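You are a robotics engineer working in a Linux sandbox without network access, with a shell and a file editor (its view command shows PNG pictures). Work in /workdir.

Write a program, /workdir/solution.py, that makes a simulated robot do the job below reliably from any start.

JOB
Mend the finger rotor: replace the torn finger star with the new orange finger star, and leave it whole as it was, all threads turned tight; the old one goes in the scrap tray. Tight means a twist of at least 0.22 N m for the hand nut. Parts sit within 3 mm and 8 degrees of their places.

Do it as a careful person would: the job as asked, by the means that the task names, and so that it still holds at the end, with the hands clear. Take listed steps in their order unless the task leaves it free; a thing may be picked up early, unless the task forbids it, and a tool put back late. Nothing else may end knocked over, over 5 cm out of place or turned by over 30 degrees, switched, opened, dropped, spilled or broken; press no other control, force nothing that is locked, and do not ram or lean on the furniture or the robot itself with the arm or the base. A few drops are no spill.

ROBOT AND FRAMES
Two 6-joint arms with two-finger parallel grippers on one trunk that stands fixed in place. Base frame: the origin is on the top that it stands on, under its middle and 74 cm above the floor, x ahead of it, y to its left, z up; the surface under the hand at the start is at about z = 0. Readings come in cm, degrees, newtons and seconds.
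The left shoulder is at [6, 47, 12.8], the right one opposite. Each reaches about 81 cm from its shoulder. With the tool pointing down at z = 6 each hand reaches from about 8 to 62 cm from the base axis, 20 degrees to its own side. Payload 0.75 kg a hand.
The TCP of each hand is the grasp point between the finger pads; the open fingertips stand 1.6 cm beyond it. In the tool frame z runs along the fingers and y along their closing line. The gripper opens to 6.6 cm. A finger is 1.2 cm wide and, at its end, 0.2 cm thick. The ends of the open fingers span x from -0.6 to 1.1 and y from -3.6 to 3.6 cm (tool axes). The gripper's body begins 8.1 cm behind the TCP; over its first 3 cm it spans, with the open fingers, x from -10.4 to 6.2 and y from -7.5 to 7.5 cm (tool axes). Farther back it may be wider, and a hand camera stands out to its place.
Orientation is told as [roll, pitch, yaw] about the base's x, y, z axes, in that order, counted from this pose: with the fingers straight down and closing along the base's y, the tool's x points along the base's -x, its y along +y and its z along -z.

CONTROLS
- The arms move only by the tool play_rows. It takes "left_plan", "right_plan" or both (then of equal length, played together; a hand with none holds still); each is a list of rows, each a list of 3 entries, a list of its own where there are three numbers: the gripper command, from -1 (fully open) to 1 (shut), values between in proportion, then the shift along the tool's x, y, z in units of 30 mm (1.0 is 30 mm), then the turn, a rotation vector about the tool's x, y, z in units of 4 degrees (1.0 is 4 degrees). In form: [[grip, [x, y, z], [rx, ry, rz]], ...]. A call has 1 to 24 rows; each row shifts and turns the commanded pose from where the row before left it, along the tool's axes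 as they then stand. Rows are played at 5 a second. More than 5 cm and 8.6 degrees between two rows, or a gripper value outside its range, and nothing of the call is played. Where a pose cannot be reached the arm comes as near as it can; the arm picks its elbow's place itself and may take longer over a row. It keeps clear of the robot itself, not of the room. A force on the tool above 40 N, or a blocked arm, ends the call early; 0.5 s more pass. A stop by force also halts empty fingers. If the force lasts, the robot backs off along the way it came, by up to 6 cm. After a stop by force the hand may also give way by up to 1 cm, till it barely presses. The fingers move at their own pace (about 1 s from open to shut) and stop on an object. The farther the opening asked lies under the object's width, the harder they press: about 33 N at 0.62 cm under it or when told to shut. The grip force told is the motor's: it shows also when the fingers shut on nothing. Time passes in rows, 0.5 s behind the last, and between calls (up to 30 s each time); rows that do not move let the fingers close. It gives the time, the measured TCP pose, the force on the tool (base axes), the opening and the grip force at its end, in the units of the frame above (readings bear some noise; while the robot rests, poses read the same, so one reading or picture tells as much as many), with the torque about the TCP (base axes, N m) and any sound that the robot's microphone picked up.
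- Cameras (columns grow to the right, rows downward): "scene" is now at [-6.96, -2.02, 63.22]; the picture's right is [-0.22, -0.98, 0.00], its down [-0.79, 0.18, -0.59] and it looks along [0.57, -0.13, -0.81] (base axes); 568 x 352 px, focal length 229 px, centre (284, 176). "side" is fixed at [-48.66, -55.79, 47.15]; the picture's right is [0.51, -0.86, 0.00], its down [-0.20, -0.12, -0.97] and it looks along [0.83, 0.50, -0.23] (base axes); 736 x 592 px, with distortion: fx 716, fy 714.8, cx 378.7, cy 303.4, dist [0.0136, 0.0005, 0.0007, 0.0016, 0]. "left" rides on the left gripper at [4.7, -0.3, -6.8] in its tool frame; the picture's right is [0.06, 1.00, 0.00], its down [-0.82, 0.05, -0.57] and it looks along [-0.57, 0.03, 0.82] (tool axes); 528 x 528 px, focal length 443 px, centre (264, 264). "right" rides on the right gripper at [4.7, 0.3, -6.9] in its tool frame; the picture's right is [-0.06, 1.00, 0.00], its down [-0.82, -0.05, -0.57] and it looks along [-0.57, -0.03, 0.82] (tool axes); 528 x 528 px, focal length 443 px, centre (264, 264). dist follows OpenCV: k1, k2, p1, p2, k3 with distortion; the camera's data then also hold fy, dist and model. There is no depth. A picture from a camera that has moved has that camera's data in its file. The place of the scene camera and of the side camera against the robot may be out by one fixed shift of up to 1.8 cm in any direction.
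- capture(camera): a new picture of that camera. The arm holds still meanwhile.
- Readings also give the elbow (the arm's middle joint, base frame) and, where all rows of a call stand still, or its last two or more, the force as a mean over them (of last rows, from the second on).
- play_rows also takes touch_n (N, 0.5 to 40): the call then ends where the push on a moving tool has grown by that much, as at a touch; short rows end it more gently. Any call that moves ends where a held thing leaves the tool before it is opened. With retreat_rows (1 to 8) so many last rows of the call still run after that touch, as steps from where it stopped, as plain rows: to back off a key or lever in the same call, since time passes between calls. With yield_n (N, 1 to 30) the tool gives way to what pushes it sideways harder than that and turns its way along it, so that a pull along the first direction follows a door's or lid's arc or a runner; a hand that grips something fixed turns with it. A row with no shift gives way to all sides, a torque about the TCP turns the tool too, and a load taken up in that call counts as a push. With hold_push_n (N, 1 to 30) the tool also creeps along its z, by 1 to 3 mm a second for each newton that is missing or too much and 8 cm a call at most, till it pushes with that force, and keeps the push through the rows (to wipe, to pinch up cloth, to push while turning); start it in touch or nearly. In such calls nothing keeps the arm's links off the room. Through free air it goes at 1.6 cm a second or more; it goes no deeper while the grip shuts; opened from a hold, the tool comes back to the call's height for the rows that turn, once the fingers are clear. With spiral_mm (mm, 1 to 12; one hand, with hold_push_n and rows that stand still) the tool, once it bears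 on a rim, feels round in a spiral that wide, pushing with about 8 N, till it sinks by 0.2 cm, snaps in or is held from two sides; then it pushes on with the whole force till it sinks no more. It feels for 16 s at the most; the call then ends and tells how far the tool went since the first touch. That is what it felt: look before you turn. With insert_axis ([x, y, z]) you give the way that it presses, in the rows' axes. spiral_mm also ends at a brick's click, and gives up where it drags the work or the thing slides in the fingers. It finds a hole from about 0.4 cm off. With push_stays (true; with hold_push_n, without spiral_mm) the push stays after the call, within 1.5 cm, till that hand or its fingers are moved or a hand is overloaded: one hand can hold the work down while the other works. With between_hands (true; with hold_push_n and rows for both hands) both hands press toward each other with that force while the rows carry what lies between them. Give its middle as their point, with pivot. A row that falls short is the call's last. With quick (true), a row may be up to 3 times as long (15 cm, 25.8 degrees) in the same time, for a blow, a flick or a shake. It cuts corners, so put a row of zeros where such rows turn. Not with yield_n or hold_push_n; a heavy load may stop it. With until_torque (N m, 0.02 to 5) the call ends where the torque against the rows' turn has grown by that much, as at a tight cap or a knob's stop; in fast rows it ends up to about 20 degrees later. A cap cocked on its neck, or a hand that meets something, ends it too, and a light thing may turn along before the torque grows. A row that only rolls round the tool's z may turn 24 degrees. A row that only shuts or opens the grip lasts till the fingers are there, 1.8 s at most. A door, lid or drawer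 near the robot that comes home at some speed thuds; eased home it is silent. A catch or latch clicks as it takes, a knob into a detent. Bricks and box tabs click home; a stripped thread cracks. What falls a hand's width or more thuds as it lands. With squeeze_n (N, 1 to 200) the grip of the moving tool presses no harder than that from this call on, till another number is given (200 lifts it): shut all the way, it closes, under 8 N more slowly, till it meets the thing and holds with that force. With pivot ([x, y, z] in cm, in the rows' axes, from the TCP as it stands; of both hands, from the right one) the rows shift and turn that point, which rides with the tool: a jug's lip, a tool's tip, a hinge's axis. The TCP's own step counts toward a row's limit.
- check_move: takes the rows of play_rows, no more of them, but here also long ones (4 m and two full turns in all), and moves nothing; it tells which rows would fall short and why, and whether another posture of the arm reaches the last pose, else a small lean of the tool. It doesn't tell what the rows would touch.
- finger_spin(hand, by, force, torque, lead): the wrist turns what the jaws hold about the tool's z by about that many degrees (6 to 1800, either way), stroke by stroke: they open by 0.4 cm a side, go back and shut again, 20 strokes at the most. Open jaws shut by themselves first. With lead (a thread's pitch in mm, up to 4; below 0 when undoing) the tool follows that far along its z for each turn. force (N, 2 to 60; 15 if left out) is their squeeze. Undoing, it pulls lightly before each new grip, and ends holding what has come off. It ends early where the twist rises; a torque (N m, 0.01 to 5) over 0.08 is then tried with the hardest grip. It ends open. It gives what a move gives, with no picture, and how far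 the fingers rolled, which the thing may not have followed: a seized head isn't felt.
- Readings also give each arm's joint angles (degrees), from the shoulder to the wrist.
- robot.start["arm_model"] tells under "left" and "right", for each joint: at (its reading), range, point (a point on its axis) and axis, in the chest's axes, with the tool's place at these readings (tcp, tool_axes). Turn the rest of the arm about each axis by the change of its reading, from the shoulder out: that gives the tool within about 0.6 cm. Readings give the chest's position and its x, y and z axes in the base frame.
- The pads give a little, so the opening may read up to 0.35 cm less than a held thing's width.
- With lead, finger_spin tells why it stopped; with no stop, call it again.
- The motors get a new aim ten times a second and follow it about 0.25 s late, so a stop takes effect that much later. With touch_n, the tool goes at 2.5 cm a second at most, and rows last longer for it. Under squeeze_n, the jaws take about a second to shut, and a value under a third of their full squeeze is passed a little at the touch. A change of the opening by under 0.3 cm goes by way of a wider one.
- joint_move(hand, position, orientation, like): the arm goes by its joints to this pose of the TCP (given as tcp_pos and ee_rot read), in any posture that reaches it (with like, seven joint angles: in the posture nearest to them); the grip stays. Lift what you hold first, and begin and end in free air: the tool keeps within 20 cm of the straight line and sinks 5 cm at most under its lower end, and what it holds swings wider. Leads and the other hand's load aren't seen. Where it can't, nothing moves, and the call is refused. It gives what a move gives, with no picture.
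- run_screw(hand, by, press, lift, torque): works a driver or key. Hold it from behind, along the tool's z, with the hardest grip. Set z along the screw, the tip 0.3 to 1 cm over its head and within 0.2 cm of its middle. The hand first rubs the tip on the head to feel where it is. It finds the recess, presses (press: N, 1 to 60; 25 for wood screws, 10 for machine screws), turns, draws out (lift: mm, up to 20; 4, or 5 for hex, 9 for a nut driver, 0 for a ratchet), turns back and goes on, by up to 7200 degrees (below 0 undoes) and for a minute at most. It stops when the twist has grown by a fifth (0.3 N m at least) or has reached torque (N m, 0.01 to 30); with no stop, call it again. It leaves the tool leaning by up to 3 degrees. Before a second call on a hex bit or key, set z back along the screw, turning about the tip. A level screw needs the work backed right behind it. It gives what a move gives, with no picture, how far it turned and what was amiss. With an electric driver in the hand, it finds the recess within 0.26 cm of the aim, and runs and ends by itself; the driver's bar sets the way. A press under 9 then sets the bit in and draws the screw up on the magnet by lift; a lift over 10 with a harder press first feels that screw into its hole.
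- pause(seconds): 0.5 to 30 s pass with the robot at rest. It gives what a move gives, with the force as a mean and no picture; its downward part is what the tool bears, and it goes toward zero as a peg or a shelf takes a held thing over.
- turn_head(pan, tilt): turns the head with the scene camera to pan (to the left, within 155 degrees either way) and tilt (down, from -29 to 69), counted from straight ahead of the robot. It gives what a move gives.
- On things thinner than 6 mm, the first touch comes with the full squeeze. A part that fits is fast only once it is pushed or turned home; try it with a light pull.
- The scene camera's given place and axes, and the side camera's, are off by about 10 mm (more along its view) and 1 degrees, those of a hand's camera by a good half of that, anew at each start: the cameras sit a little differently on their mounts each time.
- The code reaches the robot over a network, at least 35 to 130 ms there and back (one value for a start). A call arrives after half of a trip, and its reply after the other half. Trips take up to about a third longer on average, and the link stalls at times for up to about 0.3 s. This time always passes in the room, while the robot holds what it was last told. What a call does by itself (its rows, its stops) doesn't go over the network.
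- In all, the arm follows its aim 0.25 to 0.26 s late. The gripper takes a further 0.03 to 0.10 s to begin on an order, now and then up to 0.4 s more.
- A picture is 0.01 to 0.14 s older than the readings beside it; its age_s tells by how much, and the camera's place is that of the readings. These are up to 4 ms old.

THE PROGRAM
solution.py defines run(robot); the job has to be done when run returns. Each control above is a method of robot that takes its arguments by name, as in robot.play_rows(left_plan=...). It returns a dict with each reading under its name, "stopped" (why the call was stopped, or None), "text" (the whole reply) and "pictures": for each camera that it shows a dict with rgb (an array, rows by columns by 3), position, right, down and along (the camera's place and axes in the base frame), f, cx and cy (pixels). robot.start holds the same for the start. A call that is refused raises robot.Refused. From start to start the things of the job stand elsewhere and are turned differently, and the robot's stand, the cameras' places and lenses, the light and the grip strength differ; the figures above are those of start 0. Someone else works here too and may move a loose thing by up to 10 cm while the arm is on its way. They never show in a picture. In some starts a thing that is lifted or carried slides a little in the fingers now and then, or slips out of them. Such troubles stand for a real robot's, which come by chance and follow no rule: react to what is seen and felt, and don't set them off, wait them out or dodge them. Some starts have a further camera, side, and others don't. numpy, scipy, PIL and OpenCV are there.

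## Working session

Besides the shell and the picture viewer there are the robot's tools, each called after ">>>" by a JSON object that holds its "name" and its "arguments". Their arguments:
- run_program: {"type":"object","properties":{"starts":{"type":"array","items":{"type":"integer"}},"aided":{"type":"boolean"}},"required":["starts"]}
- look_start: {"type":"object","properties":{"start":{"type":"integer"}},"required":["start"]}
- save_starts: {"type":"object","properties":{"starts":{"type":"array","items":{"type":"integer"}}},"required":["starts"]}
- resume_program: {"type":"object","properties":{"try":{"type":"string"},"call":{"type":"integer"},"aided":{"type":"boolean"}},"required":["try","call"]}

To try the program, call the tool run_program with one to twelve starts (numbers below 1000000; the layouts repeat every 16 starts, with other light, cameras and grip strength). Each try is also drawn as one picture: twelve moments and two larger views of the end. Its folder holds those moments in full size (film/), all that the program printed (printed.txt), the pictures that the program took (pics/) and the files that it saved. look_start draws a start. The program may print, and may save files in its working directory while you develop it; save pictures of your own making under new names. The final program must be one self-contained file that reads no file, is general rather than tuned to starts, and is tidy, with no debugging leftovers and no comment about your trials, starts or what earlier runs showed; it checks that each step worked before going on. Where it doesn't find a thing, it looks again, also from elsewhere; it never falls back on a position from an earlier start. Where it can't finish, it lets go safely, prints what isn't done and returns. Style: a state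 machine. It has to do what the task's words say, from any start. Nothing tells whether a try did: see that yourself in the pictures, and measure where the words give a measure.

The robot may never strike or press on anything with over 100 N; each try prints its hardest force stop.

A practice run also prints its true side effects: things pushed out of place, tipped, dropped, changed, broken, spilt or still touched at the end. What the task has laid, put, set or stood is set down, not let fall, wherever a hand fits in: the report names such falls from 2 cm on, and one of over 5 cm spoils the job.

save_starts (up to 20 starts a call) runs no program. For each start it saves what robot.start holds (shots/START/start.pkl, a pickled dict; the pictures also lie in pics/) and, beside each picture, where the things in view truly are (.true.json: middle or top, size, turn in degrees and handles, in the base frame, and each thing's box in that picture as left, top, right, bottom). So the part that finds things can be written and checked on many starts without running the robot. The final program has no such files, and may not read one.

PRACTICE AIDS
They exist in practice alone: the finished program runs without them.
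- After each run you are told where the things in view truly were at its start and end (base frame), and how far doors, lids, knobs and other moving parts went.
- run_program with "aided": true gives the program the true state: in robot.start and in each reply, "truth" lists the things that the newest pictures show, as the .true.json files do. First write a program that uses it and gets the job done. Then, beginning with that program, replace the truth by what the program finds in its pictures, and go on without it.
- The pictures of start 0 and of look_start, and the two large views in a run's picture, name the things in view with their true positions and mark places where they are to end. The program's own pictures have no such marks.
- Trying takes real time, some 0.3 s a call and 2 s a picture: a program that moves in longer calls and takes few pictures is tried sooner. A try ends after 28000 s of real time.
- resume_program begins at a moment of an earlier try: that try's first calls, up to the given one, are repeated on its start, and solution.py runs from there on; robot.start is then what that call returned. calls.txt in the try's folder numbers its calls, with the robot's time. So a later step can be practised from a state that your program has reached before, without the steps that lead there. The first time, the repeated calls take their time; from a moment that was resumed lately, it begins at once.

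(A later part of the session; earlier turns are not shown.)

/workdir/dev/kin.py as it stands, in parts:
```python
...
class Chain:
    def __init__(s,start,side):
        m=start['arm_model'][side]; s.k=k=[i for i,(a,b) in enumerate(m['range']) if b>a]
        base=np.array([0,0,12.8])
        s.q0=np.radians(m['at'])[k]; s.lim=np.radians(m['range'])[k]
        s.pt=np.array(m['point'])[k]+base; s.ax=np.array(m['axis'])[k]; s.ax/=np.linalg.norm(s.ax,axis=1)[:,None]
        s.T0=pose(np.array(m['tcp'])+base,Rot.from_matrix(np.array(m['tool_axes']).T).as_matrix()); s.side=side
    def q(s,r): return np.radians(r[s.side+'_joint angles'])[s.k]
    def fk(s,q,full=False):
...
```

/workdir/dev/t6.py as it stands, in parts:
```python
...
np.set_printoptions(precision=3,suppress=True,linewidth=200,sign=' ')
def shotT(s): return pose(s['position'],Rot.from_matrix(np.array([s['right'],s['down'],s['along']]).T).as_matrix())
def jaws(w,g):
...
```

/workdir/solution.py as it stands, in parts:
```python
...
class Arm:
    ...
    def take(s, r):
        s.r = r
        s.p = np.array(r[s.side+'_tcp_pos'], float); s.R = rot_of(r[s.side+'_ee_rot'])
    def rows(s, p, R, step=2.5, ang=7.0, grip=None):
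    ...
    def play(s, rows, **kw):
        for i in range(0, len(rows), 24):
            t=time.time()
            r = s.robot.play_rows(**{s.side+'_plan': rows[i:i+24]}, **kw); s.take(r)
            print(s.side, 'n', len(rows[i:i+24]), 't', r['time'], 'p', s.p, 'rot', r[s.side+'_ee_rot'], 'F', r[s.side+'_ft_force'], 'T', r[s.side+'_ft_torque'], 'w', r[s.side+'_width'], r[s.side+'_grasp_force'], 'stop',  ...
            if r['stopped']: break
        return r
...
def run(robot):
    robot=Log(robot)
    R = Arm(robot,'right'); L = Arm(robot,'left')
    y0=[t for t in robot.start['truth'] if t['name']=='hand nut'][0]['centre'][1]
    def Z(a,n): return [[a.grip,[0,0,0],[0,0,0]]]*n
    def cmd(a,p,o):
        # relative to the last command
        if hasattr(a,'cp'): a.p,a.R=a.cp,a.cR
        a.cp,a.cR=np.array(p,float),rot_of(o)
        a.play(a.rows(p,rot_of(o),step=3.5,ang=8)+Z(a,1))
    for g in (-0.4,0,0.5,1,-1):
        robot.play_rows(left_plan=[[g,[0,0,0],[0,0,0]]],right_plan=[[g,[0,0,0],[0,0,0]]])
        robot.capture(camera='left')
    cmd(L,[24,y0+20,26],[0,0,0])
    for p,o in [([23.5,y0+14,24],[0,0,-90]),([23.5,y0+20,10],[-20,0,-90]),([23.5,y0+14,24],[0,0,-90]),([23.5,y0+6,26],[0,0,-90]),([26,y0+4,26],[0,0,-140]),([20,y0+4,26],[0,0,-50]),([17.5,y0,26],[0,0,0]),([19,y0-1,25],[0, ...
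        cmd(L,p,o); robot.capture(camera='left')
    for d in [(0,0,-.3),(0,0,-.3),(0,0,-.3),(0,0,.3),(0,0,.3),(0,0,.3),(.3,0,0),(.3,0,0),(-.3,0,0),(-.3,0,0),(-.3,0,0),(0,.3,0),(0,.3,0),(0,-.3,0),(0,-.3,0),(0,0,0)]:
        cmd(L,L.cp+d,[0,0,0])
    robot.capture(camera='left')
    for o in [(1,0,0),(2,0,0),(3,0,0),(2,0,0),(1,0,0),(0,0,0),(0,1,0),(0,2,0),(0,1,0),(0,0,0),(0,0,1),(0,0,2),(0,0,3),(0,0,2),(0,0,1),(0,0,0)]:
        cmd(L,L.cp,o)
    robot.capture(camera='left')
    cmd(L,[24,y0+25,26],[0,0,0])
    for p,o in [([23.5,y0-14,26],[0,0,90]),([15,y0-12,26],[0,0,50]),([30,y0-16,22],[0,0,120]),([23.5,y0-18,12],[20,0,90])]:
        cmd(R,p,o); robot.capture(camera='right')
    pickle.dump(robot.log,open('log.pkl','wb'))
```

View /workdir/v/a.png

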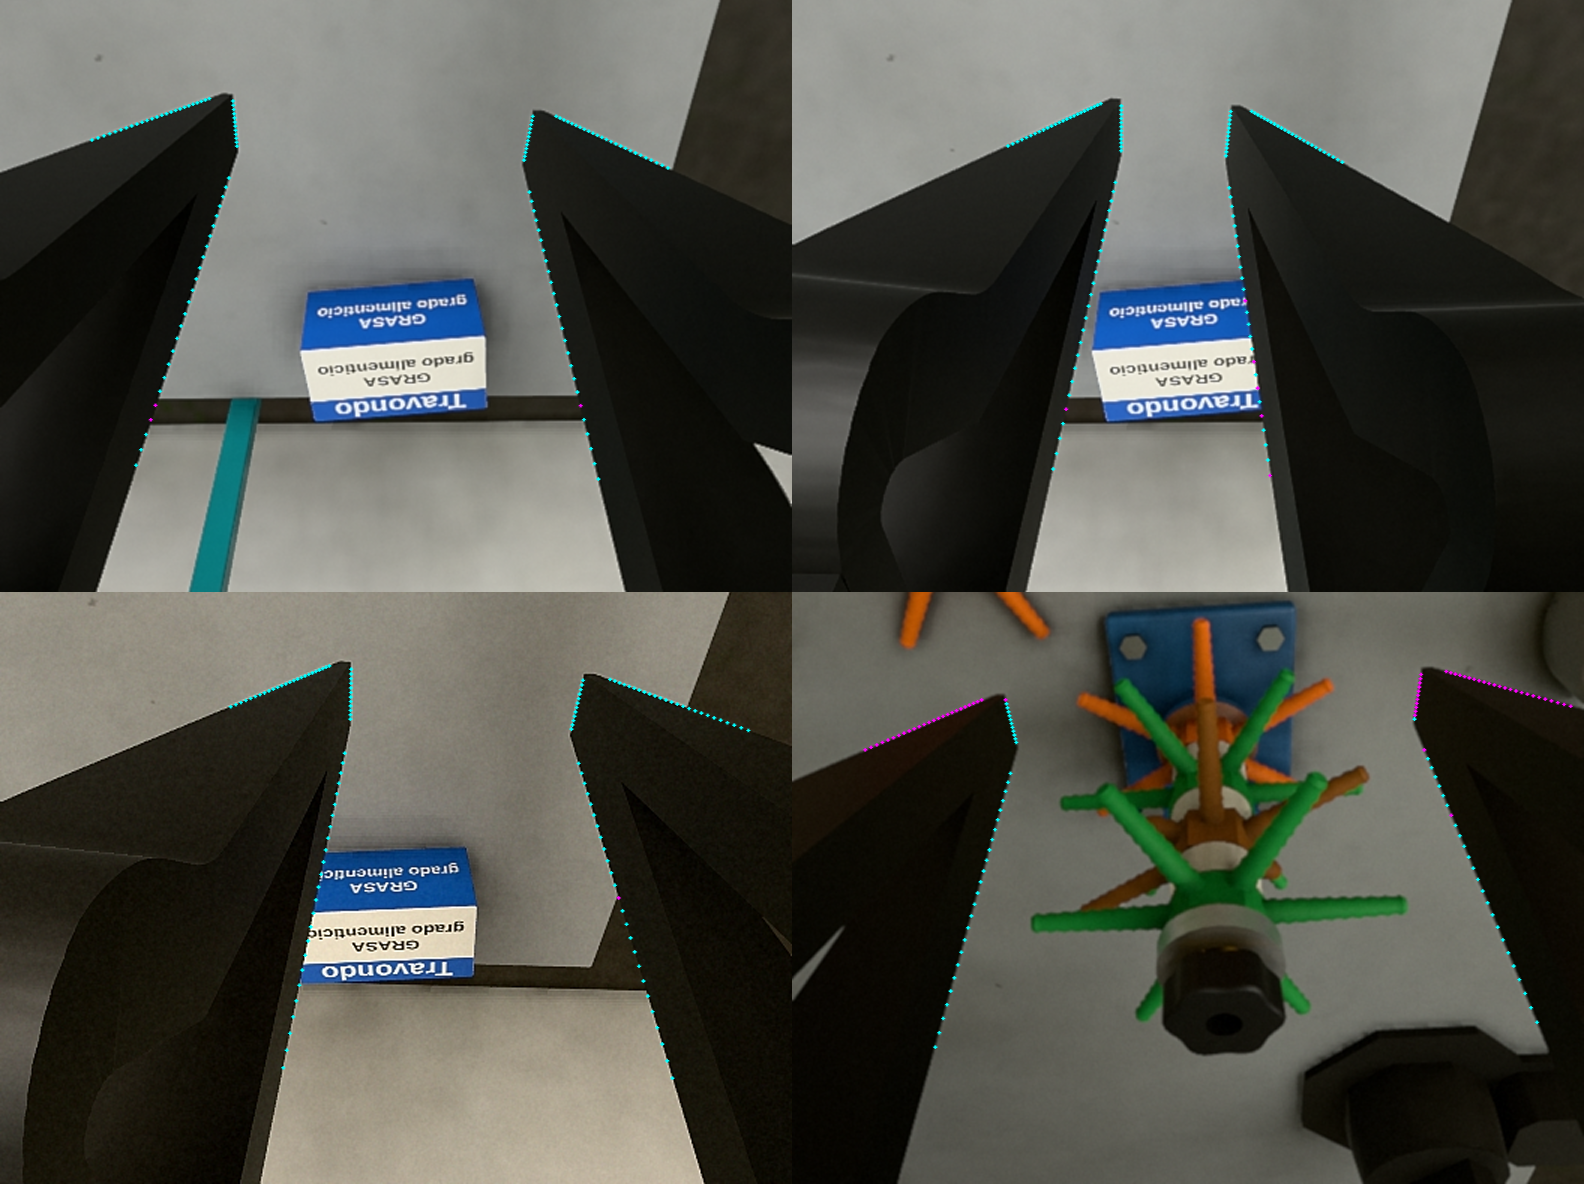

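```bash
mkdir -p /workdir/src && cd /workdir && cat > src/p1_geom.py <<'EOF'
"""Mend the finger rotor: swap its torn finger star for the new orange one.

Lengths are in cm; angles are in radians unless a name or call says degrees.
Poses are 4 x 4 matrices in the base frame. A part's own frame has its origin
in the middle of its underside, z up its bore and x toward a corner of its hub.
"""
from collections import namedtuple

import cv2
import numpy as np
from scipy.optimize import least_squares
from scipy.spatial.transform import Rotation

# ---------------------------------------------------------------- geometry

DEG = np.pi / 180
UP = np.array([0.0, 0.0, 1.0])
TOOL_DOWN = np.diag([-1.0, 1.0, -1.0])


def pose(p=(0, 0, 0), R=None):
    T = np.eye(4)
    T[:3, 3] = p
    if R is not None:
        T[:3, :3] = R
    return T


def inv(T):
    return pose(-T[:3, :3].T @ T[:3, 3], T[:3, :3].T)


def apply(T, X):
    return np.asarray(X, float) @ T[:3, :3].T + T[:3, 3]


def unit(v):
    return v / np.maximum(np.linalg.norm(v, axis=-1, keepdims=True), 1e-9)


def turn(rotvec):
    return Rotation.from_rotvec(rotvec).as_matrix()


def upright(p, yaw=0.0):
    return pose(p, turn(yaw * UP))


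def yaw_of(T):
    return np.arctan2(-T[0, 1], T[1, 1])


def tilt_of(T):
    return np.arccos(np.clip(T[2, 2], -1, 1))


def shifted(T, d):
    return pose(d) @ T


def at_height(T, z):
    return shifted(T, (0, 0, z - T[2, 3]))


def twist(x, pivot=np.zeros(3)):
    """The motion that shifts the pivot by x[:3] and turns about it by x[3:]."""
    R = turn(x[3:])
    return pose(pivot + x[:3] - R @ pivot, R)


def difference(A, B):
    """Shift and rotation vector that take pose B to pose A."""
    return np.r_[A[:3, 3] - B[:3, 3], Rotation.from_matrix(A[:3, :3] @ B[:3, :3].T).as_rotvec()]


def spread(flat, height, tilt_deg, yaw_deg):
    """Standard deviations for the six freedoms of a pose."""
    return np.array([flat, flat, height, tilt_deg * DEG, tilt_deg * DEG, yaw_deg * DEG])


def wrap(angle, period=2 * np.pi):
    return (angle + period / 2) % period - period / 2


def heading(angle):
    return np.array([np.cos(angle), np.sin(angle), 0.0])


def apart(A, B):
    """Distance between two poses, seen from above."""
    return np.linalg.norm(A[:2, 3] - B[:2, 3])


EOF
cat > src/p2_shapes.py <<'EOF'
# ------------------------------------------------------------------ shapes
# A shape tells its outline as seen from an eye (points, their tangents, the way
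# out of the body, the tint inside) and which points it hides from that eye.

ANY, GREEN, WARM, BLUE, RED, DARK, PALE = range(7)


def hexagon(across_flats):
    return circle(across_flats / np.sqrt(3), 6)


def circle(radius, n=48, lobe=0.0):
    a = np.arange(n) * 2 * np.pi / n
    return (radius + lobe * np.cos(6 * a))[:, None] * np.c_[np.cos(a), np.sin(a)]


def rectangle(a, b):
    return np.array([[a, b], [-a, b], [-a, -b], [a, -b]]) / 2


def behind_solid(normals, offsets, eye, points):
    """Whether the sight lines to the points pass through a convex solid."""
    along = (points - eye) @ normals.T
    along[np.abs(along) < 1e-9] = 1e-9
    t = (offsets - normals @ eye) / along
    enter = np.where(along < 0, t, 0).max(1).clip(min=0)
    return enter < np.where(along > 0, t, 1).min(1).clip(max=1)


class Outline:
    """Collects outline samples."""

    def __init__(self):
        self.rows = []

    def add(self, points, tangent, out, tint):
        self.rows.append((points, np.broadcast_to(tangent, points.shape),
                          np.broadcast_to(out, points.shape), np.full(len(points), tint)))

    def arrays(self):
        return [np.concatenate(column) for column in zip(*self.rows)]


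class Rod:
    """One tapered finger of a star."""
    ROOT, TIP, HEIGHT = 1.8, 7.5, 0.625

    def __init__(self, angle, tint, length=TIP):
        self.way, self.tint, self.length = heading(angle), tint, length

    def spine(self, r):
        return self.HEIGHT * UP + np.multiply.outer(r, self.way)

    def radius(self, r):
        return np.interp(r, [self.ROOT, self.TIP], [0.532, 0.364])

    def edges(self, eye):
        found = Outline()
        r = np.arange(self.ROOT + 0.6, self.length - 0.3, 0.31)
        end = self.spine(self.length)
        side = unit(np.cross(self.way, end - eye))
        for s in (side, -side):
            found.add(self.spine(r) + np.outer(self.radius(r), s), self.way, s, self.tint)
        if self.length == self.TIP:
            sight = unit(end - eye)
            out = unit(self.way - (self.way @ sight) * sight)
            across = np.cross(self.way, side)
            across *= np.sign(across @ out)
            tip = max(end + 0.285 * across, end - 0.2 * self.way + 0.364 * across, key=lambda p: p @ out)
            found.add(np.tile(tip, (3, 1)), side, out, self.tint)
        return found.arrays()

    def hides(self, eye, points):
        sight, origin = unit(points - eye), eye - self.HEIGHT * UP
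        b = sight @ self.way
        r = (origin @ self.way - b * (sight @ origin)) / np.maximum(1 - b * b, 1e-6)
        r = r.clip(self.ROOT, self.length - 0.2)
        nearest = self.spine(r) - eye
        t = (nearest * sight).sum(1)
        gap = np.linalg.norm(nearest - t[:, None] * sight, axis=1)
        return (gap < self.radius(r) + 0.1) & (t < np.linalg.norm(points - eye, axis=1) - 0.1)


class Prism:
    """A polygon drawn out along z; one of many corners counts as round."""

    def __init__(self, corners, low, high, tint, bore=None, crease=False, centre=(0, 0)):
        self.corners, self.low, self.high = corners + centre, low, high
        self.tint, self.bore, self.crease = tint, bore, crease
        hull = corners if len(corners) <= 8 else circle(np.linalg.norm(corners, axis=1).mean(), 16)
        normals = self.normals(hull)
        self.planes = np.vstack([self.lifted(normals, 0), UP, -UP])
        self.offsets = np.r_[(normals * (hull + centre)).sum(1), high, -low] - 0.02

    @staticmethod
    def normals(corners):
        side = np.roll(corners, -1, 0) - corners
        return unit(np.c_[side[:, 1], -side[:, 0]])

    @staticmethod
    def lifted(flat, z):
        return np.c_[flat, np.full(len(flat), z)]

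    @classmethod
    def rim(cls, corners):
        """Samples round a polygon, with their outward normals."""
        normals = cls.normals(corners)
        if len(corners) > 8:
            return corners, unit(normals + np.roll(normals, 1, 0))
        side = np.roll(corners, -1, 0) - corners
        counts = np.clip(np.linalg.norm(side, axis=1) / 0.3, 2, 20).astype(int)
        k = np.repeat(np.arange(len(corners)), counts)
        u = np.concatenate([np.linspace(0.15, 0.85, n) for n in counts])
        return corners[k] + u[:, None] * side[k], normals[k]

    def edges(self, eye):
        found = Outline()

        def add_rim(p, n, z, rise, tint):
            found.add(self.lifted(p, z), np.cross(UP, self.lifted(n, 0)), self.lifted(n, rise), tint)

        p, n = self.rim(self.corners)
        front = ((eye[:2] - p) * n).sum(1) > 0
        for z, rise in ((self.high, 1), (self.low, -1)):
            face_seen = (eye[2] - z) * rise > 0
            add_rim(p[front != face_seen], n[front != face_seen], z, rise, self.tint)
            if face_seen and self.crease:
                add_rim(p[front], n[front], z, 0, ANY)
            if face_seen and self.bore is not None:
                add_rim(*self.rim(self.bore), z, 0, ANY)
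        facing = ((eye[:2] - self.corners) * self.normals(self.corners)).sum(1) > 0
        heights = np.linspace(self.low + 0.2, self.high - 0.2, max(2, int((self.high - self.low) / 0.4)))
        for corner in self.corners[facing != np.roll(facing, 1)]:
            found.add(np.c_[np.tile(corner, (len(heights), 1)), heights], UP,
                      np.r_[corner - self.corners.mean(0), 0], self.tint)
        return found.arrays()

    def hides(self, eye, points):
        return behind_solid(self.planes, self.offsets, eye, points)


class Jaw:
    """One wedge-shaped finger of a gripper, in the tool frame."""
    TIP, FAR, NEAR, THICK = 1.6, -0.2, 0.794, 0.174
    FAR_SLOPE, NEAR_SLOPE, INNER_SLOPE, OUTER_SLOPE = 0.361, 0.197, 0.1, 0.448

    def __init__(self, side, opening):
        self.side, self.half = side, opening / 2 - 0.005

    def edges(self, eye):
        s, found = self.side, Outline()
        far = np.array([self.FAR, s * self.half, self.TIP])
        outer = np.array([self.NEAR, s * (self.half + self.THICK), self.TIP])
        for start, run, out, n in (
                (far, np.array([self.NEAR - self.FAR, 0, 0]), [0, -s, 1.0], 12),
                (far, 5 * np.array([-self.FAR_SLOPE, s * self.INNER_SLOPE, -1]), [-1.0, -s, 0], 25),
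                (outer, 2.5 * np.array([self.NEAR_SLOPE, s * self.OUTER_SLOPE, -1]), [1.0, s, 0], 25)):
            found.add(start + np.outer(np.linspace(0.1, 0.9, n), run), unit(run), out, DARK)
        return found.arrays()

    def hides(self, eye, points):
        s = self.side
        normals = np.array([[0, 0, 1], [-1, 0, self.FAR_SLOPE], [1, 0, self.NEAR_SLOPE],
                            [0, -s, -self.INNER_SLOPE], [0, s, self.OUTER_SLOPE]])
        offsets = normals[:, 2] * self.TIP + [0, -self.FAR, self.NEAR, -self.half, self.half + self.THICK]
        return behind_solid(normals, offsets + 0.08, eye, points)


def jaws(opening):
    return [Jaw(-1, opening), Jaw(1, opening)]


def star(tint, first_deg, length=Rod.TIP):
    fingers = [Rod((first_deg + 60 * k) * DEG, tint, length) for k in range(6)]
    return [Prism(hexagon(3.6), 0, 2.4, tint, hexagon(1.7))] + fingers


# height, radius: its size; width: between the jaws; pinch: height of the fingertips on it;
# hexed: whether it has six sides to be gripped by
Kind = namedtuple("Kind", "shapes tint height radius width pinch hexed")
KINDS = {
    "hand nut": Kind([Prism(circle(1.98, 72, 0.132), 0.69, 2.19, DARK, circle(0.63, 16)),
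                      Prism(circle(1.28, 24), 0, 0.69, ANY)], DARK, 2.3, 2.1, 3.75, 0.95, True),
    "pressure ring": Kind([Prism(circle(2.4), 0, 1.0, ANY, circle(1.0, 24), crease=True)],
                          PALE, 1.0, 2.4, 4.8, 0.3, False),
    "green star": Kind(star(GREEN, 0), GREEN, 2.4, 7.5, 3.6, 1.3, True),
    "spacer": Kind([Prism(circle(1.91), 0, 1.6, PALE, circle(1.0, 24))], PALE, 1.6, 1.9, 3.8, 0.6, False),
    "torn star": Kind(star(WARM, 30), WARM, 2.4, 7.5, 3.6, 1.4, True),
    "new star": Kind(star(WARM, 30), WARM, 2.4, 7.5, 3.6, 1.4, True),
}

# The height of each part's underside on the rotor.
SEATS = {"torn star": 11.0, "new star": 11.0, "spacer": 13.4, "green star": 15.0,
         "pressure ring": 17.4, "hand nut": 18.4}
HEX_TOP, STUD_TOP = 18.0, 20.0

PLATE = [Prism(rectangle(9.9, 13.84), 0, 1.18, BLUE)] + [
    Prism(hexagon(1.18), 1.18, 1.75, ANY, centre=(x, y)) for x in (-3.6, 3.6) for y in (-5.5, 5.5)]
ROTOR_FOOT = [(PLATE, pose())] + [(KINDS[name].shapes, pose((0, 0, z))) for name, z in (
    ("new star", 3.0), ("spacer", 5.4), ("green star", 7.0), ("spacer", 9.4))]


EOF
cat > src/p3_vision.py <<'EOF'
# ------------------------------------------------------------------ vision
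# An item is a list of shapes with a pose; a model is a list of items.

Fit = namedtuple("Fit", "pose quality count covariance")


class Picture:
    """A white-balanced picture with a tint for each pixel, and the camera's pose."""

    def __init__(self, shot, camera=None):
        self.f, self.centre = shot["f"], np.array([shot["cx"], shot["cy"]]) - 0.5
        self.camera = self.told_pose(shot) if camera is None else camera
        rgb = shot["rgb"].astype(np.float32)
        some = rgb[::4, ::4].reshape(-1, 3)
        top = some.max(1)
        grey = some[(top > 50) & (top < 245) & (top - some.min(1) < 0.25 * top)]
        white = np.median(grey, 0) if len(grey) > 100 else np.float32(140)
        self.rgb = cv2.GaussianBlur(rgb / white, (0, 0), 0.7)
        self.hue, saturation, value = cv2.split(cv2.cvtColor(self.rgb, cv2.COLOR_RGB2HSV))
        chroma = saturation * value
        vivid = (saturation > 0.4) & (chroma >= 0.12)
        self.tint = np.zeros(value.shape, np.uint8)
        self.tint[(saturation < 0.3) & (value >= 0.5)] = PALE
        self.tint[(value < 0.5) & (chroma < 0.12)] = DARK
        for tint, low, high in ((RED, -1, 11), (WARM, 11, 42), (GREEN, 95, 165), (BLUE, 190, 240), (RED, 345, 361)):
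            self.tint[vivid & (self.hue >= low) & (self.hue < high)] = tint
        self.size = np.array(value.shape[::-1])

    @staticmethod
    def told_pose(shot):
        axes = np.array([shot["right"], shot["down"], shot["along"]]).T
        return pose(shot["position"], Rotation.from_matrix(axes).as_matrix())

    @property
    def eye(self):
        return self.camera[:3, 3]

    def project(self, points):
        local = apply(inv(self.camera), points)
        return local[..., :2] / np.maximum(local[..., 2:], 0.5) * self.f + self.centre

    def ground(self, pixels, z):
        """Where the sight lines through the pixels meet the height z."""
        flat = (np.asarray(pixels, float) - self.centre) / self.f
        sight = np.concatenate([flat, np.ones_like(flat[..., :1])], -1) @ self.camera[:3, :3].T
        return self.eye + sight * ((z - self.eye[2]) / np.minimum(sight[..., 2:], -1e-3))

    def within(self, pixels, margin=0):
        return ((pixels >= margin) & (pixels <= self.size - 1 - margin)).all(-1)

    def lookup(self, image, pixels):
        """An image's values at the pixels, zero outside."""
        at = np.rint(pixels).clip(0, self.size - 1).astype(int)
        return image[at[..., 1], at[..., 0]] * self.within(pixels)

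    def mask(self, tint, blur):
        return cv2.GaussianBlur((self.tint == tint).astype(np.float32), (0, 0), blur)

    def directions(self, points, tangents, outs):
        """Pixels of outline samples, with their unit tangents and outward normals."""
        pixels = self.project(points)
        tangent = unit(self.project(points + 0.01 * tangents) - pixels)
        normal = np.c_[tangent[:, 1], -tangent[:, 0]]
        normal *= np.sign(((self.project(points + 0.01 * outs) - pixels) * normal).sum(1))[:, None]
        return pixels, tangent, normal

    def nearest_edges(self, pixels, tangent, normal, tints, reach):
        """For each sample the offset of the likeliest edge along its normal, and a weight."""
        steps = np.arange(-reach - 3, reach + 4.0)
        grid = (pixels[:, None] + steps[:, None] * normal[:, None]).astype(np.float32)
        aside = tangent[:, None].astype(np.float32)
        profile = sum(cv2.remap(self.rgb, grid + k * aside, None, cv2.INTER_LINEAR,
                                borderMode=cv2.BORDER_REPLICATE) for k in (-1, 0, 1)) / 3
        seen = cv2.remap(self.tint, grid, None, cv2.INTER_NEAREST, borderMode=cv2.BORDER_REPLICATE)
        slope = np.linalg.norm(profile[:, 2:] - profile[:, :-2], axis=2)
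        before, here, after = slope[:, 1:-3], slope[:, 2:-2], slope[:, 3:-1]
        wanted = tints[:, None]
        suits = np.where(wanted == ANY, 0.6, (seen[:, :-6] == wanted) * np.where(seen[:, 6:] == wanted, 0.25, 1))
        score = ((here >= before) & (here >= after) & (here > 0.04)) * suits * np.minimum(here, 0.35)
        score *= np.exp(-0.5 * (steps[3:-3] / reach) ** 2)
        best = np.arange(len(pixels)), score.argmax(1)
        a, b, c = before[best], here[best], after[best]
        offset = steps[best[1] + 3] + (0.5 * (a - c) / np.minimum(a - 2 * b + c, -1e-6)).clip(-1, 1)
        return offset, np.clip(score[best] / 0.2, 0, 1)


def placed(model, T):
    return [(shapes, T @ where) for shapes, where in model]


def hidden(model, eye, points):
    covered = np.zeros(len(points), bool)
    for shapes, T in model:
        local_eye, local = apply(inv(T), eye), apply(inv(T), points)
        for shape in shapes:
            covered |= shape.hides(local_eye, local)
    return covered


def outline(model, eye, blockers=()):
    """The outline samples of a model that neither it nor the blockers hide."""
    singles = [([shape], T) for shapes, T in model for shape in shapes]
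    found, owners = Outline(), []
    for k, ((shape,), T) in enumerate(singles):
        points, tangents, outs, tints = shape.edges(apply(inv(T), eye))
        found.rows.append((apply(T, points), tangents @ T[:3, :3].T, outs @ T[:3, :3].T, tints))
        owners += [k] * len(points)
    columns, owners = found.arrays(), np.array(owners)
    covered = hidden(blockers, eye, columns[0])
    for k, single in enumerate(singles):
        covered |= hidden([single], eye, columns[0]) & (owners != k)
    return [column[~covered] for column in columns]


def fit(picture, model, T, sigma, reaches=(8, 5, 3, 2, 2), blockers=(), height=0.0):
    """Refine the model's pose T on the picture's edges.

    sigma says how far the pose may be off, about the point so high on the model's axis.
    The quality is the share of the visible outline that lies on edges.
    """
    pivot, prior, x = apply(T, height * UP), np.diag(1 / np.square(sigma)), np.zeros(6)
    for reach in reaches:
        points, tangents, outs, tints = outline(placed(model, twist(x, pivot) @ T), picture.eye, blockers)
        pixels, tangent, normal = picture.directions(points, tangents, outs)
        local = apply(inv(picture.camera), points)
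        keep = picture.within(pixels, 4) & (local[:, 2] > 2)
        if keep.sum() < 10:
            return Fit(T, 0.0, 0, np.linalg.inv(prior))
        points, local, normal = points[keep], local[keep], normal[keep]
        offset, weight = picture.nearest_edges(pixels[keep], tangent[keep], normal, tints[keep], reach)
        pull = np.c_[normal, -(normal * local[:, :2]).sum(1) / local[:, 2]] * picture.f / local[:, 2:]
        pull = pull @ picture.camera[:3, :3].T
        J, step = np.c_[pull, np.cross(points - pivot - x[:3], pull)], np.zeros(6)
        for scale in (reach, reach / 2, max(0.6, reach / 4), max(0.6, reach / 4)):
            w = weight / (1 + ((offset - J @ step) / scale) ** 2) ** 2 / 1.5 ** 2
            information = J.T @ (J * w[:, None]) + prior
            step = np.linalg.solve(information, J.T @ (w * offset) - prior @ x)
        x = np.r_[x[:3] + step[:3], Rotation.from_matrix(turn(step[3:]) @ turn(x[3:])).as_rotvec()]
    good = (weight > 0.1) & (np.abs(offset - J @ step) < 1.2)
    return Fit(twist(x, pivot) @ T, good.mean(), int(good.sum()), np.linalg.inv(information))


def grid(*axes):
    return np.stack(np.meshgrid(*axes, indexing="ij"), -1).reshape(-1, len(axes))


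def span(half, step):
    return np.arange(-half, half + step / 2, step)


def colour_probes(model):
    """Points in the coloured bodies of a model, with their tints."""
    points, tints = [], []
    for shapes, T in model:
        for shape in shapes:
            if isinstance(shape, Rod):
                inside = shape.spine(np.linspace(2.5, shape.length - 0.2, 7))
            elif shape.tint == BLUE:
                inside = shape.lifted(0.93 * shape.rim(shape.corners)[0][::2], shape.high)
            else:
                continue
            points.append(apply(T, inside))
            tints += [shape.tint] * len(inside)
    return np.vstack(points), np.array(tints)


def sweep(picture, model, T, shifts, yaws, blur):
    """The shift and turn of the model that puts most of it on its colours, with that share."""
    points, tints = colour_probes(model)
    masks = {tint: picture.mask(tint, blur) for tint in set(tints)}
    best = (-1.0, T)
    for yaw in yaws:
        turned = T @ upright((0, 0, 0), yaw)
        pixels = picture.project(apply(turned, points) + shifts[:, None])
        score = sum(picture.lookup(mask, pixels[:, tints == tint]).sum(1) for tint, mask in masks.items())
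        if score.max() / len(points) > best[0]:
            best = (score.max() / len(points), shifted(turned, shifts[score.argmax()]))
    return best


def fit_mount(shot, told_mount, opening):
    """Where a hand camera truly sits in its tool frame, judged by the jaws in its picture."""
    picture, model = Picture(shot, told_mount), [(jaws(opening), pose())]
    points, tangents, outs, _ = outline(model, picture.eye)
    normal = picture.directions(points, tangents, outs)[2]
    shifts = grid(span(1.6, 0.1), span(1.6, 0.1), span(2.25, 0.25)) @ told_mount[:3, :3].T
    pixels, dark = picture.project(points[::2] + shifts[:, None]), picture.mask(DARK, 3)
    inner, outer = pixels - 5 * normal[::2], pixels + 5 * normal[::2]
    score = ((picture.lookup(dark, inner) - picture.lookup(dark, outer)) * picture.within(outer)).sum(1)
    return fit(picture, model, pose(shifts[score.argmax()]), spread(1, 1, 1, 1), (12, 8, 5, 3, 2, 2))


EOF
cat > src/p4_arm.py <<'EOF'
# -------------------------------------------------------------------- arms

class Trouble(Exception):
    """A step did not work."""


class Chain:
    """The kinematics of one arm, as the robot's own model gives them."""

    def __init__(self, start, side):
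        model = start["arm_model"][side]
        self.moving = [k for k, (low, high) in enumerate(model["range"]) if high > low]
        chest = pose(start["chest position"], Rotation.from_matrix(np.array(start["chest axes"]).T).as_matrix())
        self.rest = np.radians(model["at"])[self.moving]
        self.limits = np.radians(model["range"])[self.moving]
        self.points = apply(chest, model["point"])[self.moving]
        self.axes = unit(np.array(model["axis"])[self.moving]) @ chest[:3, :3].T
        self.tool = chest @ pose(model["tcp"], Rotation.from_matrix(np.array(model["tool_axes"]).T).as_matrix())
        self.shoulder = self.points[1]
        self.rest_angles = self.planar(self.tool)

    def forward(self, q):
        """The tool's pose and the Jacobian at the joint angles q."""
        T, points, axes = np.eye(4), [], []
        for point, axis, R in zip(self.points, self.axes, turn(self.axes * (q - self.rest)[:, None])):
            points.append(apply(T, point))
            axes.append(T[:3, :3] @ axis)
            T = T @ pose(point - R @ point, R)
        T = T @ self.tool
        return T, np.c_[np.cross(axes, T[:3, 3] - np.array(points)), axes].T

    def planar(self, T):
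        """Joint angles for a tool that points about down, each up to a constant; None out of reach."""
        upper, fore, hand = (np.linalg.norm(b - a) for a, b in (
            self.points[[1, 2]], self.points[[2, 4]], (self.points[4], self.tool[:3, 3])))
        wrist = T[:3, 3] - hand * T[:3, 2] - self.shoulder
        reach = np.linalg.norm(wrist)
        if reach > upper + fore - 0.3 or np.hypot(*wrist[:2]) < 12:
            return None
        bearing = np.arctan2(wrist[1], wrist[0])
        bend = np.arccos((reach ** 2 - upper ** 2 - fore ** 2) / (2 * upper * fore))
        lean = np.arccos(wrist[2] / reach) - np.arctan2(fore * np.sin(bend), upper + fore * np.cos(bend))
        pitch = np.arctan2(T[:3, 2] @ heading(bearing), T[2, 2]) % (2 * np.pi)
        return np.array([bearing * np.sign(self.axes[0, 2]), lean, bend, 0, pitch - lean - bend,
                         (yaw_of(T) - bearing) * np.sign(self.axes[5, 2])])

    def guess(self, T, margin=4 * DEG):
        """Joint angles near those of the pose; None where the arm cannot take it."""
        angles = self.planar(T)
        if angles is None:
            return None
        q = wrap(self.rest + angles - self.rest_angles)
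        return q if ((q > self.limits[:, 0] + margin) & (q < self.limits[:, 1] - margin)).all() else None

    def solve(self, T, q):
        for _ in range(20):
            now, J = self.forward(q)
            error = difference(T, now)
            if np.abs(error).max() < 1e-4:
                break
            step = np.linalg.solve(J.T @ J + 1e-6 * np.eye(6), J.T @ error)
            q = q + step * min(1, 0.3 / np.abs(step).max())
        return q


class Arm:
    """One arm, moved in true poses.

    The joints' zero errors and the camera's mount come from the calibration. Friction gives each
    joint a dead band; the place of the command within it is tracked and taken up ahead of a move.
    """
    DEAD_BAND = np.array([0.17, 1.1, 0.42, 0.2, 0.3, 0.33]) * DEG
    STIFFNESS = np.array([1.5, 1.6, 2.9, 0.25, 0.75, 0.12]) / DEG
    SAG = np.array([0, 1.2, 0.4, 0, 0, 0]) * DEG
    FULL_OPENING = 6.6

    def __init__(self, robot, side):
        self.robot, self.side, self.chain = robot, side, Chain(robot.start, side)
        self.zero_error, self.slack, self.grip = np.zeros(6), np.zeros(6), -1.0
        self.note(robot.start)
        self.told_mount = inv(self.chain.forward(self.q)[0]) @ Picture.told_pose(robot.start["pictures"][side])
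        self.mount = self.told_mount
        self.home = self.tool

    def note(self, reply):
        """Take in the readings of a reply."""
        side, self.reply = self.side, reply
        axes = Rotation.from_euler("xyz", reply[side + "_ee_rot"], degrees=True).as_matrix() @ TOOL_DOWN
        angles = np.radians(reply[side + "_joint angles"])[self.chain.moving]
        self.q = self.chain.solve(pose(reply[side + "_tcp_pos"], axes), angles)
        self.opening = reply[side + "_width"]

    def feel_slack(self):
        """Judge the commands' places in their dead bands by the motors' torques."""
        T, J = self.chain.forward(self.q)
        force, torque = (np.array(self.reply[self.side + name]) for name in ("_ft_force", "_ft_torque"))
        at_wrist = J[:3, :3] + np.cross(J[3:, :3].T, -20 * T[:3, 2]).T
        torques = np.r_[force @ at_wrist / 100, torque @ J[3:, 3:]]
        self.slack = np.clip(-torques / self.STIFFNESS, -self.DEAD_BAND, self.DEAD_BAND)

    @property
    def tool(self):
        return self.chain.forward(self.q + self.zero_error)[0]

    def reaches(self, T):
        return self.chain.guess(T) is not None

    def joints_for(self, T):
        q = self.chain.guess(T, margin=0)
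        if q is None:
            raise Trouble(f"the {self.side} arm cannot reach {np.round(T[:3, 3], 1)}")
        return self.chain.solve(T, q) - self.zero_error

    def look(self):
        shot = self.robot.capture(camera=self.side)["pictures"][self.side]
        return Picture(shot, self.tool @ self.mount)

    def call(self, control, **arguments):
        """A control that moves the command in ways of its own."""
        self.note(getattr(self.robot, control)(**arguments))
        self.feel_slack()
        return self.reply

    def still(self, rows):
        return [[self.grip, [0, 0, 0], [0, 0, 0]]] * rows

    def play(self, rows, **options):
        self.note(self.robot.play_rows(**{self.side + "_plan": rows}, **options))
        return self.reply["stopped"]

    def follow(self, path, rest=1, **options):
        """Drive the joints through a list of angles, one row each. Gives why it stopped early, if so."""
        while path:
            chunk, path = path[:22], path[22:]
            start, slack, last = self.q, self.slack, self.q
            commands = [self.chain.forward(start + slack - self.SAG)[0]]
            for q in chunk:
                slack = np.clip(slack + (q - last) * self.DEAD_BAND / (0.02 * DEG), -self.DEAD_BAND, self.DEAD_BAND)
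                commands.append(self.chain.forward(q + slack - self.SAG)[0])
                last = q
            steps = [difference(inv(a) @ b, pose()) for a, b in zip(commands, commands[1:])]
            rows = []
            for step in steps:
                n = int(np.ceil(max(np.linalg.norm(step[:3]) / 4.9, np.linalg.norm(step[3:]) / (8.4 * DEG), 1e-6)))
                rows += [[self.grip, (step[:3] / 3 / n).tolist(), (step[3:] / (4 * DEG) / n).tolist()]] * n
            rows += [] if path else self.still(rest)
            for k in range(0, len(rows), 24):
                if self.play(rows[k:k + 24], **options):
                    self.feel_slack()
                    return self.reply["stopped"]
            self.slack = np.clip(last + slack - self.q, -self.DEAD_BAND, self.DEAD_BAND)
        return None

    def line(self, T, step=3.5):
        """Joint angles along the straight way to the pose."""
        here, goal = self.tool, self.joints_for(T)
        distance = np.linalg.norm(T[:3, 3] - here[:3, 3])
        fine = [self.chain.forward(self.q + (goal - self.q) * u)[0] for u in np.linspace(0, 1, 5)]
        swing = sum(np.linalg.norm(difference(a, b)[3:]) for a, b in zip(fine, fine[1:]))
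        n = int(np.ceil(max(distance / step, swing / (7.2 * DEG), 1e-6)))
        path = []
        for u in np.arange(1, n + 1) / n:
            q = self.q + (goal - self.q) * u + self.zero_error
            on_line = pose(here[:3, 3] + (T[:3, 3] - here[:3, 3]) * u, self.chain.forward(q)[0][:3, :3])
            path.append(self.chain.solve(on_line, q) - self.zero_error)
        return path

    def move(self, T, step=3.5, **options):
        stopped = self.follow(self.line(T, step), **options)
        if stopped:
            raise Trouble(f"the {self.side} arm was stopped: {stopped}")

    def settle(self, T, tolerance, ahead=2.5, tries=8):
        """Creep up on the pose until the point so far ahead of the TCP is within the tolerance.

        Joints that have little to do are left at rest, and the others make up for them.
        """
        target = T @ pose(ahead * UP)
        for _ in range(tries):
            now, J = self.chain.forward(self.q + self.zero_error)
            error = difference(target, now @ pose(ahead * UP)) / tolerance
            if np.abs(error).max() <= 1:
                return True
            J[:3] += np.cross(J[3:].T, ahead * now[:3, 2]).T
            J /= tolerance[:, None]
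            free, step = list(range(6)), np.linalg.solve(J, error)
            for joint in (1, 2, 5, 0, 3, 4):
                fewer = [k for k in free if k != joint]
                trial = np.zeros(6)
                trial[fewer] = np.linalg.lstsq(J[:, fewer], error, rcond=None)[0] if fewer else []
                if np.abs(error - J @ trial).max() < 0.6:
                    free, step = fewer, trial
            stopped = self.follow([self.q + step])
            if stopped:
                raise Trouble(f"the {self.side} arm was stopped: {stopped}")
        return False

    def set_jaws(self, opening, **options):
        self.grip = float(np.clip(1 - 2 * opening / self.FULL_OPENING, -1, 1))
        self.play(self.still(1), **options)


class Calibration:
    """Joint zero errors, camera mounts and the rotor's pose, from pictures of the jaws and the rotor."""
    PRIOR = np.r_[np.array([1.2, 0.6, 0.6, 2.5, 2.0, 2.5]) * DEG, spread(0.7, 0.7, 0.4, 0.4)]

    def __init__(self, arms, rotor):
        self.arms, self.rough_rotor, self.rotor = arms, rotor, rotor
        self.x, self.sights = np.zeros(3 + 12 * len(arms)), []

    def unpack(self, x, arm):
        own = x[3 + 12 * self.arms.index(arm):][:12]
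        rotor = self.rough_rotor @ upright((x[0], x[1], 0), x[2])
        return rotor, own[:6], arm.told_mount @ twist(own[6:])

    def add(self, arm, picture, found, height=None):
        """Add a fit of the rotor (about the point so high on its axis), or of the jaws."""
        floor = spread(0.01, 0.01, 0.1, 0.1) if height is None else spread(0.03, 0.03, 0.08, 0.08)
        weight = np.linalg.inv(np.linalg.cholesky(found.covariance + np.diag(floor ** 2)))
        self.sights.append((arm, arm.q, inv(picture.camera) @ found.pose, height, weight))
        self.x = least_squares(self.misfit, self.x, loss="soft_l1", f_scale=3, max_nfev=12).x
        for each in self.arms:
            self.rotor, each.zero_error, each.mount = self.unpack(self.x, each)

    def misfit(self, x):
        rows = [x / np.r_[3, 3, 10 * DEG, np.tile(self.PRIOR, len(self.arms))]]
        for arm, q, seen, height, weight in self.sights:
            rotor, zero_error, mount = self.unpack(x, arm)
            if height is None:
                rows.append(weight @ difference(mount @ seen, pose()))
            else:
                camera, up = arm.chain.forward(q + zero_error)[0] @ mount, pose(height * UP)
                rows.append(weight @ difference(camera @ seen @ up, rotor @ up))
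        return np.concatenate(rows)


EOF
cat > dev/harness.py <<'EOF'


# ======================================================= development harness
import pickle, time, traceback, os
np.set_printoptions(precision=2, suppress=True, linewidth=200)
_log = []
_notes = open("notes.txt", "w")
def dbg(*a):
    print('[%d]' % (len(_log) - 1), *a, file=_notes, flush=True)
def d6(A, B):
    return difference(A, B) * [1, 1, 1, 1 / DEG, 1 / DEG, 1 / DEG]
def p6(T):
    return d6(T, pose())
class _Log:
    def __init__(s, robot):
        s.robot, s.start, s.Refused = robot, robot.start, robot.Refused
        _log.append(('start', {}, robot.start))
    def __getattr__(s, n):
        def f(**kw):
            r = getattr(s.robot, n)(**kw); _log.append((n, kw, r))
            side = kw.get('hand') or ('left' if 'left_plan' in kw else 'right' if 'right_plan' in kw else None)
            if side and n != 'check_move':
                extra = [l for l in r['text'].split('\n') if not l.startswith(('time', 'left_', 'right_', 'chest', 'head', 'left joints', 'right joints'))]
                dbg('   .', n, side[0], len(kw.get(side + '_plan', [])), {k: v for k, v in kw.items() if not k.endswith('_plan') and k != 'hand'} or '', 't', r['time'], r[side + '_tcp_pos'], r[side + '_ee_rot'],
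                    'F', r[side + '_ft_force'], 'T', r[side + '_ft_torque'], 'w', r[side + '_width'], r[side + '_grasp_force'], 'STOP ' + str(r['stopped']) if r['stopped'] else '', extra or '')
            return r
        return f
_run = run
def run(robot):
    t = time.time()
    try:
        _run(_Log(robot))
    except Exception:
        dbg(traceback.format_exc()); print(traceback.format_exc()[-600:])
    dbg('real %.0f s, cpu %.0f s' % (time.time() - t, time.process_time()))
    pickle.dump(_log, open('log.pkl', 'wb'))
EOF
cat > dev/e4.py <<'EOF'
FINE = spread(0.04, 0.15, 0.5, 0.5)
def tool_down(p, yaw): return upright(p, yaw) @ pose(R=TOOL_DOWN)
def whole(names): return ROTOR_FOOT + [(KINDS[n].shapes, pose((0,0,SEATS[n]))) for n in names]
def calibrate(robot, arm, rough, stack):
    cal = Calibration([arm], rough)
    shot = robot.start['pictures'][arm.side]
    f = fit_mount(shot, arm.told_mount, arm.opening); cal.add(arm, Picture(shot, arm.told_mount), f)
    dbg('mount', f.quality, cal.x[9:12], cal.x[12:]/DEG)
    arm.move(tool_down(rough[:3,3]+[0,20,26],0))
    for k,(dist,z,yaw) in enumerate(((19,9,-90),(14,24,-90),(6,25.5,-150),(6,25.5,-60),(6,25.5,30))):
        T=tool_down(cal.rotor[:3,3]-dist*heading(yaw*DEG)+z*UP, yaw*DEG)
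        if k==1: arm.move(at_height(arm.tool,24))
        arm.move(T, rest=2); pic=arm.look(); model=whole(stack); bl=[(jaws(arm.opening),arm.tool)]
        T=cal.rotor
        if k<2: T=sweep(pic,model,T,grid(span(3,.4),span(3,.4),[0]),span(8,4)*DEG,3)[1]
        f=fit(pic,model,T,spread(2,2,4,6),(20,14,10,7,5,3,2,2),bl,12)
        before=d6(f.pose,cal.rotor); cal.add(arm,pic,f,12)
        dbg('view',k,'q %.2f'%f.quality,f.count,before,'dq',arm.zero_error/DEG,'M',cal.x[9:12],cal.x[12:]/DEG,'rotor',p6(cal.rotor))
    dbg('misfit',cal.misfit(cal.x)[15:].reshape(-1,6))
    return cal
def run(robot):
    L=Arm(robot,'left'); y0=[t for t in robot.start['truth'] if t['name']=='hand nut'][0]['centre'][1]
    stack=['torn star','spacer','green star','pressure ring','hand nut']
    cal=calibrate(robot,L,pose((23.5,y0,0)),stack); rotor=cal.rotor
    rng=np.random.default_rng(0)
    for k in range(6):
        T=tool_down(rotor[:3,3]+[0,0,24]+rng.normal(0,.25,3),0); n=len(_log); L.move(T); ok=L.settle(T,FINE); dbg('settle',ok,len(_log)-n,d6(L.tool,T))
    pic=L.look(); f=fit(pic,whole(stack),rotor,spread(.15,.15,.3,.3),blockers=[(jaws(L.opening),L.tool)],height=19)
    dbg('local',f.quality,d6(f.pose@pose(19*UP),rotor@pose(19*UP)))
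    T=f.pose@tool_down((0,0,18.4+0.95+1.6),-60*DEG)
    L.move(shifted(T,(0,0,2.5))); L.settle(shifted(T,(0,0,2.5)),FINE); L.move(T,step=.7); L.settle(T,FINE); dbg('at nut',d6(L.tool,T)); L.look()
    L.set_jaws(0); dbg('shut',d6(L.tool,T)); L.look(); L.set_jaws(5.2)
    for k in range(6):
        r=L.call('finger_spin',hand='left',by=-360,force=25,lead=-2.0); dbg('spun',d6(L.tool,T)); pic=L.look()
        robot.capture(camera='side') if 'side' in robot.start['pictures'] else 0
        dbg([t for t in r['truth'] if t['name']=='hand nut'])
        if L.opening<4.1: break
EOF
cat src/p[1-4]*.py dev/e4.py dev/harness.py > solution.py; python3 - <<'EOF'
import pickle,sys
src=''.join(open(f'/workdir/src/{n}').read() for n in ('p1_geom.py','p2_shapes.py','p3_vision.py','p4_arm.py'))
exec(src)
np.set_printoptions(precision=2,suppress=True,linewidth=200)
class R: pass
import time
for s in range(16):
    r=R(); r.start=pickle.load(open(f'/workdir/shots/{s}/start.pkl','rb')); o=[]
    for side in ('left','right'):
        a=Arm(r,side); t=time.time(); f=fit_mount(r.start['pictures'][side],a.told_mount,a.opening); o+=['%.2f'%f.quality,difference(f.pose,pose())*[1,1,1,57,57,57]]
        T=upright((25,3 if side=='left' else -8,10),0.7)@pose(R=TOOL_DOWN); g=a.chain.guess(T); o+=['%.2f'%(np.abs(g-a.joints_for(T)).max()/DEG)]
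    print(s,*o,'%.1f'%(time.time()-t))
EOF
```

```text
0 0.95 [ 0.36 -0.32 -0.15 -0.37 -0.22  0.67] 0.14 0.86 [-0.37  0.44  0.17 -0.34  0.01 -0.67] 0.05 0.2
1 1.00 [-0.76 -0.1   0.7   0.44 -0.4   0.13] 0.16 0.84 [ 0.44 -0.15 -0.53 -0.39 -0.36  0.06] 0.03 0.2
2 0.96 [ 0.44  0.37  0.14  0.03  0.37 -0.13] 0.12 1.00 [-0.58  0.08  0.58 -0.45  0.41 -0.39] 0.14 0.2
3 1.00 [ 0.73 -0.34 -0.11  0.56 -0.11 -0.07] 0.05 0.87 [-0.37 -0.5   0.31 -0.74 -0.3  -0.02] 0.08 0.2
4 0.99 [ 0.05 -0.55  0.17  0.03  0.3   0.  ] 0.15 0.75 [-0.35  0.79  0.37 -0.08 -0.29  0.58] 0.03 0.3
5 0.93 [ 0.95  0.38 -0.59  0.31 -0.14  0.21] 0.06 0.81 [ 0.66 -0.3  -0.93  0.    0.29 -0.85] 0.05 0.2
6 1.00 [ 0.39  0.05 -0.7   0.74  0.62  0.57] 0.13 0.84 [-0.13 -0.28 -0.02 -0.23 -0.15  0.08] 0.02 0.2
7 0.99 [-0.64  0.04  0.84  0.17  0.08  0.43] 0.14 0.96 [ 0.91 -0.79 -0.89  0.42  0.15  0.02] 0.10 0.2
8 0.98 [-0.49  0.11  0.67 -0.04  0.02  0.59] 0.21 0.95 [-0.01 -0.22 -0.59 -0.59 -0.05  0.15] 0.07 0.3
9 1.00 [ 0.01 -0.48 -0.67  0.21 -0.06 -0.19] 0.20 0.98 [-0.17  0.42 -0.71 -0.33  0.16  0.06] 0.06 0.2
10 0.94 [ 0.6   0.18 -0.06  0.46  0.03 -0.33] 0.17 0.83 [-0.31  0.45 -0.22 -0.9  -0.05 -0.7 ] 0.05 0.2
11 0.96 [-0.2   0.29  0.41  0.21  0.44  0.42] 0.14 0.96 [ 0.53  0.4  -0.71 -0.58  0.46 -0.08] 0.04 0.2
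12 1.00 [ 0.06  1.03  0.2   0.28 -0.25 -0.22] 0.18 0.85 [-0.83  0.31  0.92 -0.07 -0.16 -0.52] 0.03 0.2
13 0.99 [-0.34  0.09  0.28  0.29  0.32  0.21] 0.19 0.87 [ 0.25 -0.33 -0.87 -0.07 -0.02 -0.07] 0.04 0.2
14 1.00 [ 0.12  0.03 -0.04 -0.19 -0.64 -0.36] 0.12 0.85 [ 0.83  0.03 -0.36 -0.23 -0.23 -0.14] 0.06 0.2
15 0.99 [-0.3   0.13  0.38  0.19  0.22  0.21] 0.19 0.83 [-0.19 -0.19 -0.42  0.06 -0.22 -0.14] 0.05 0.2
```

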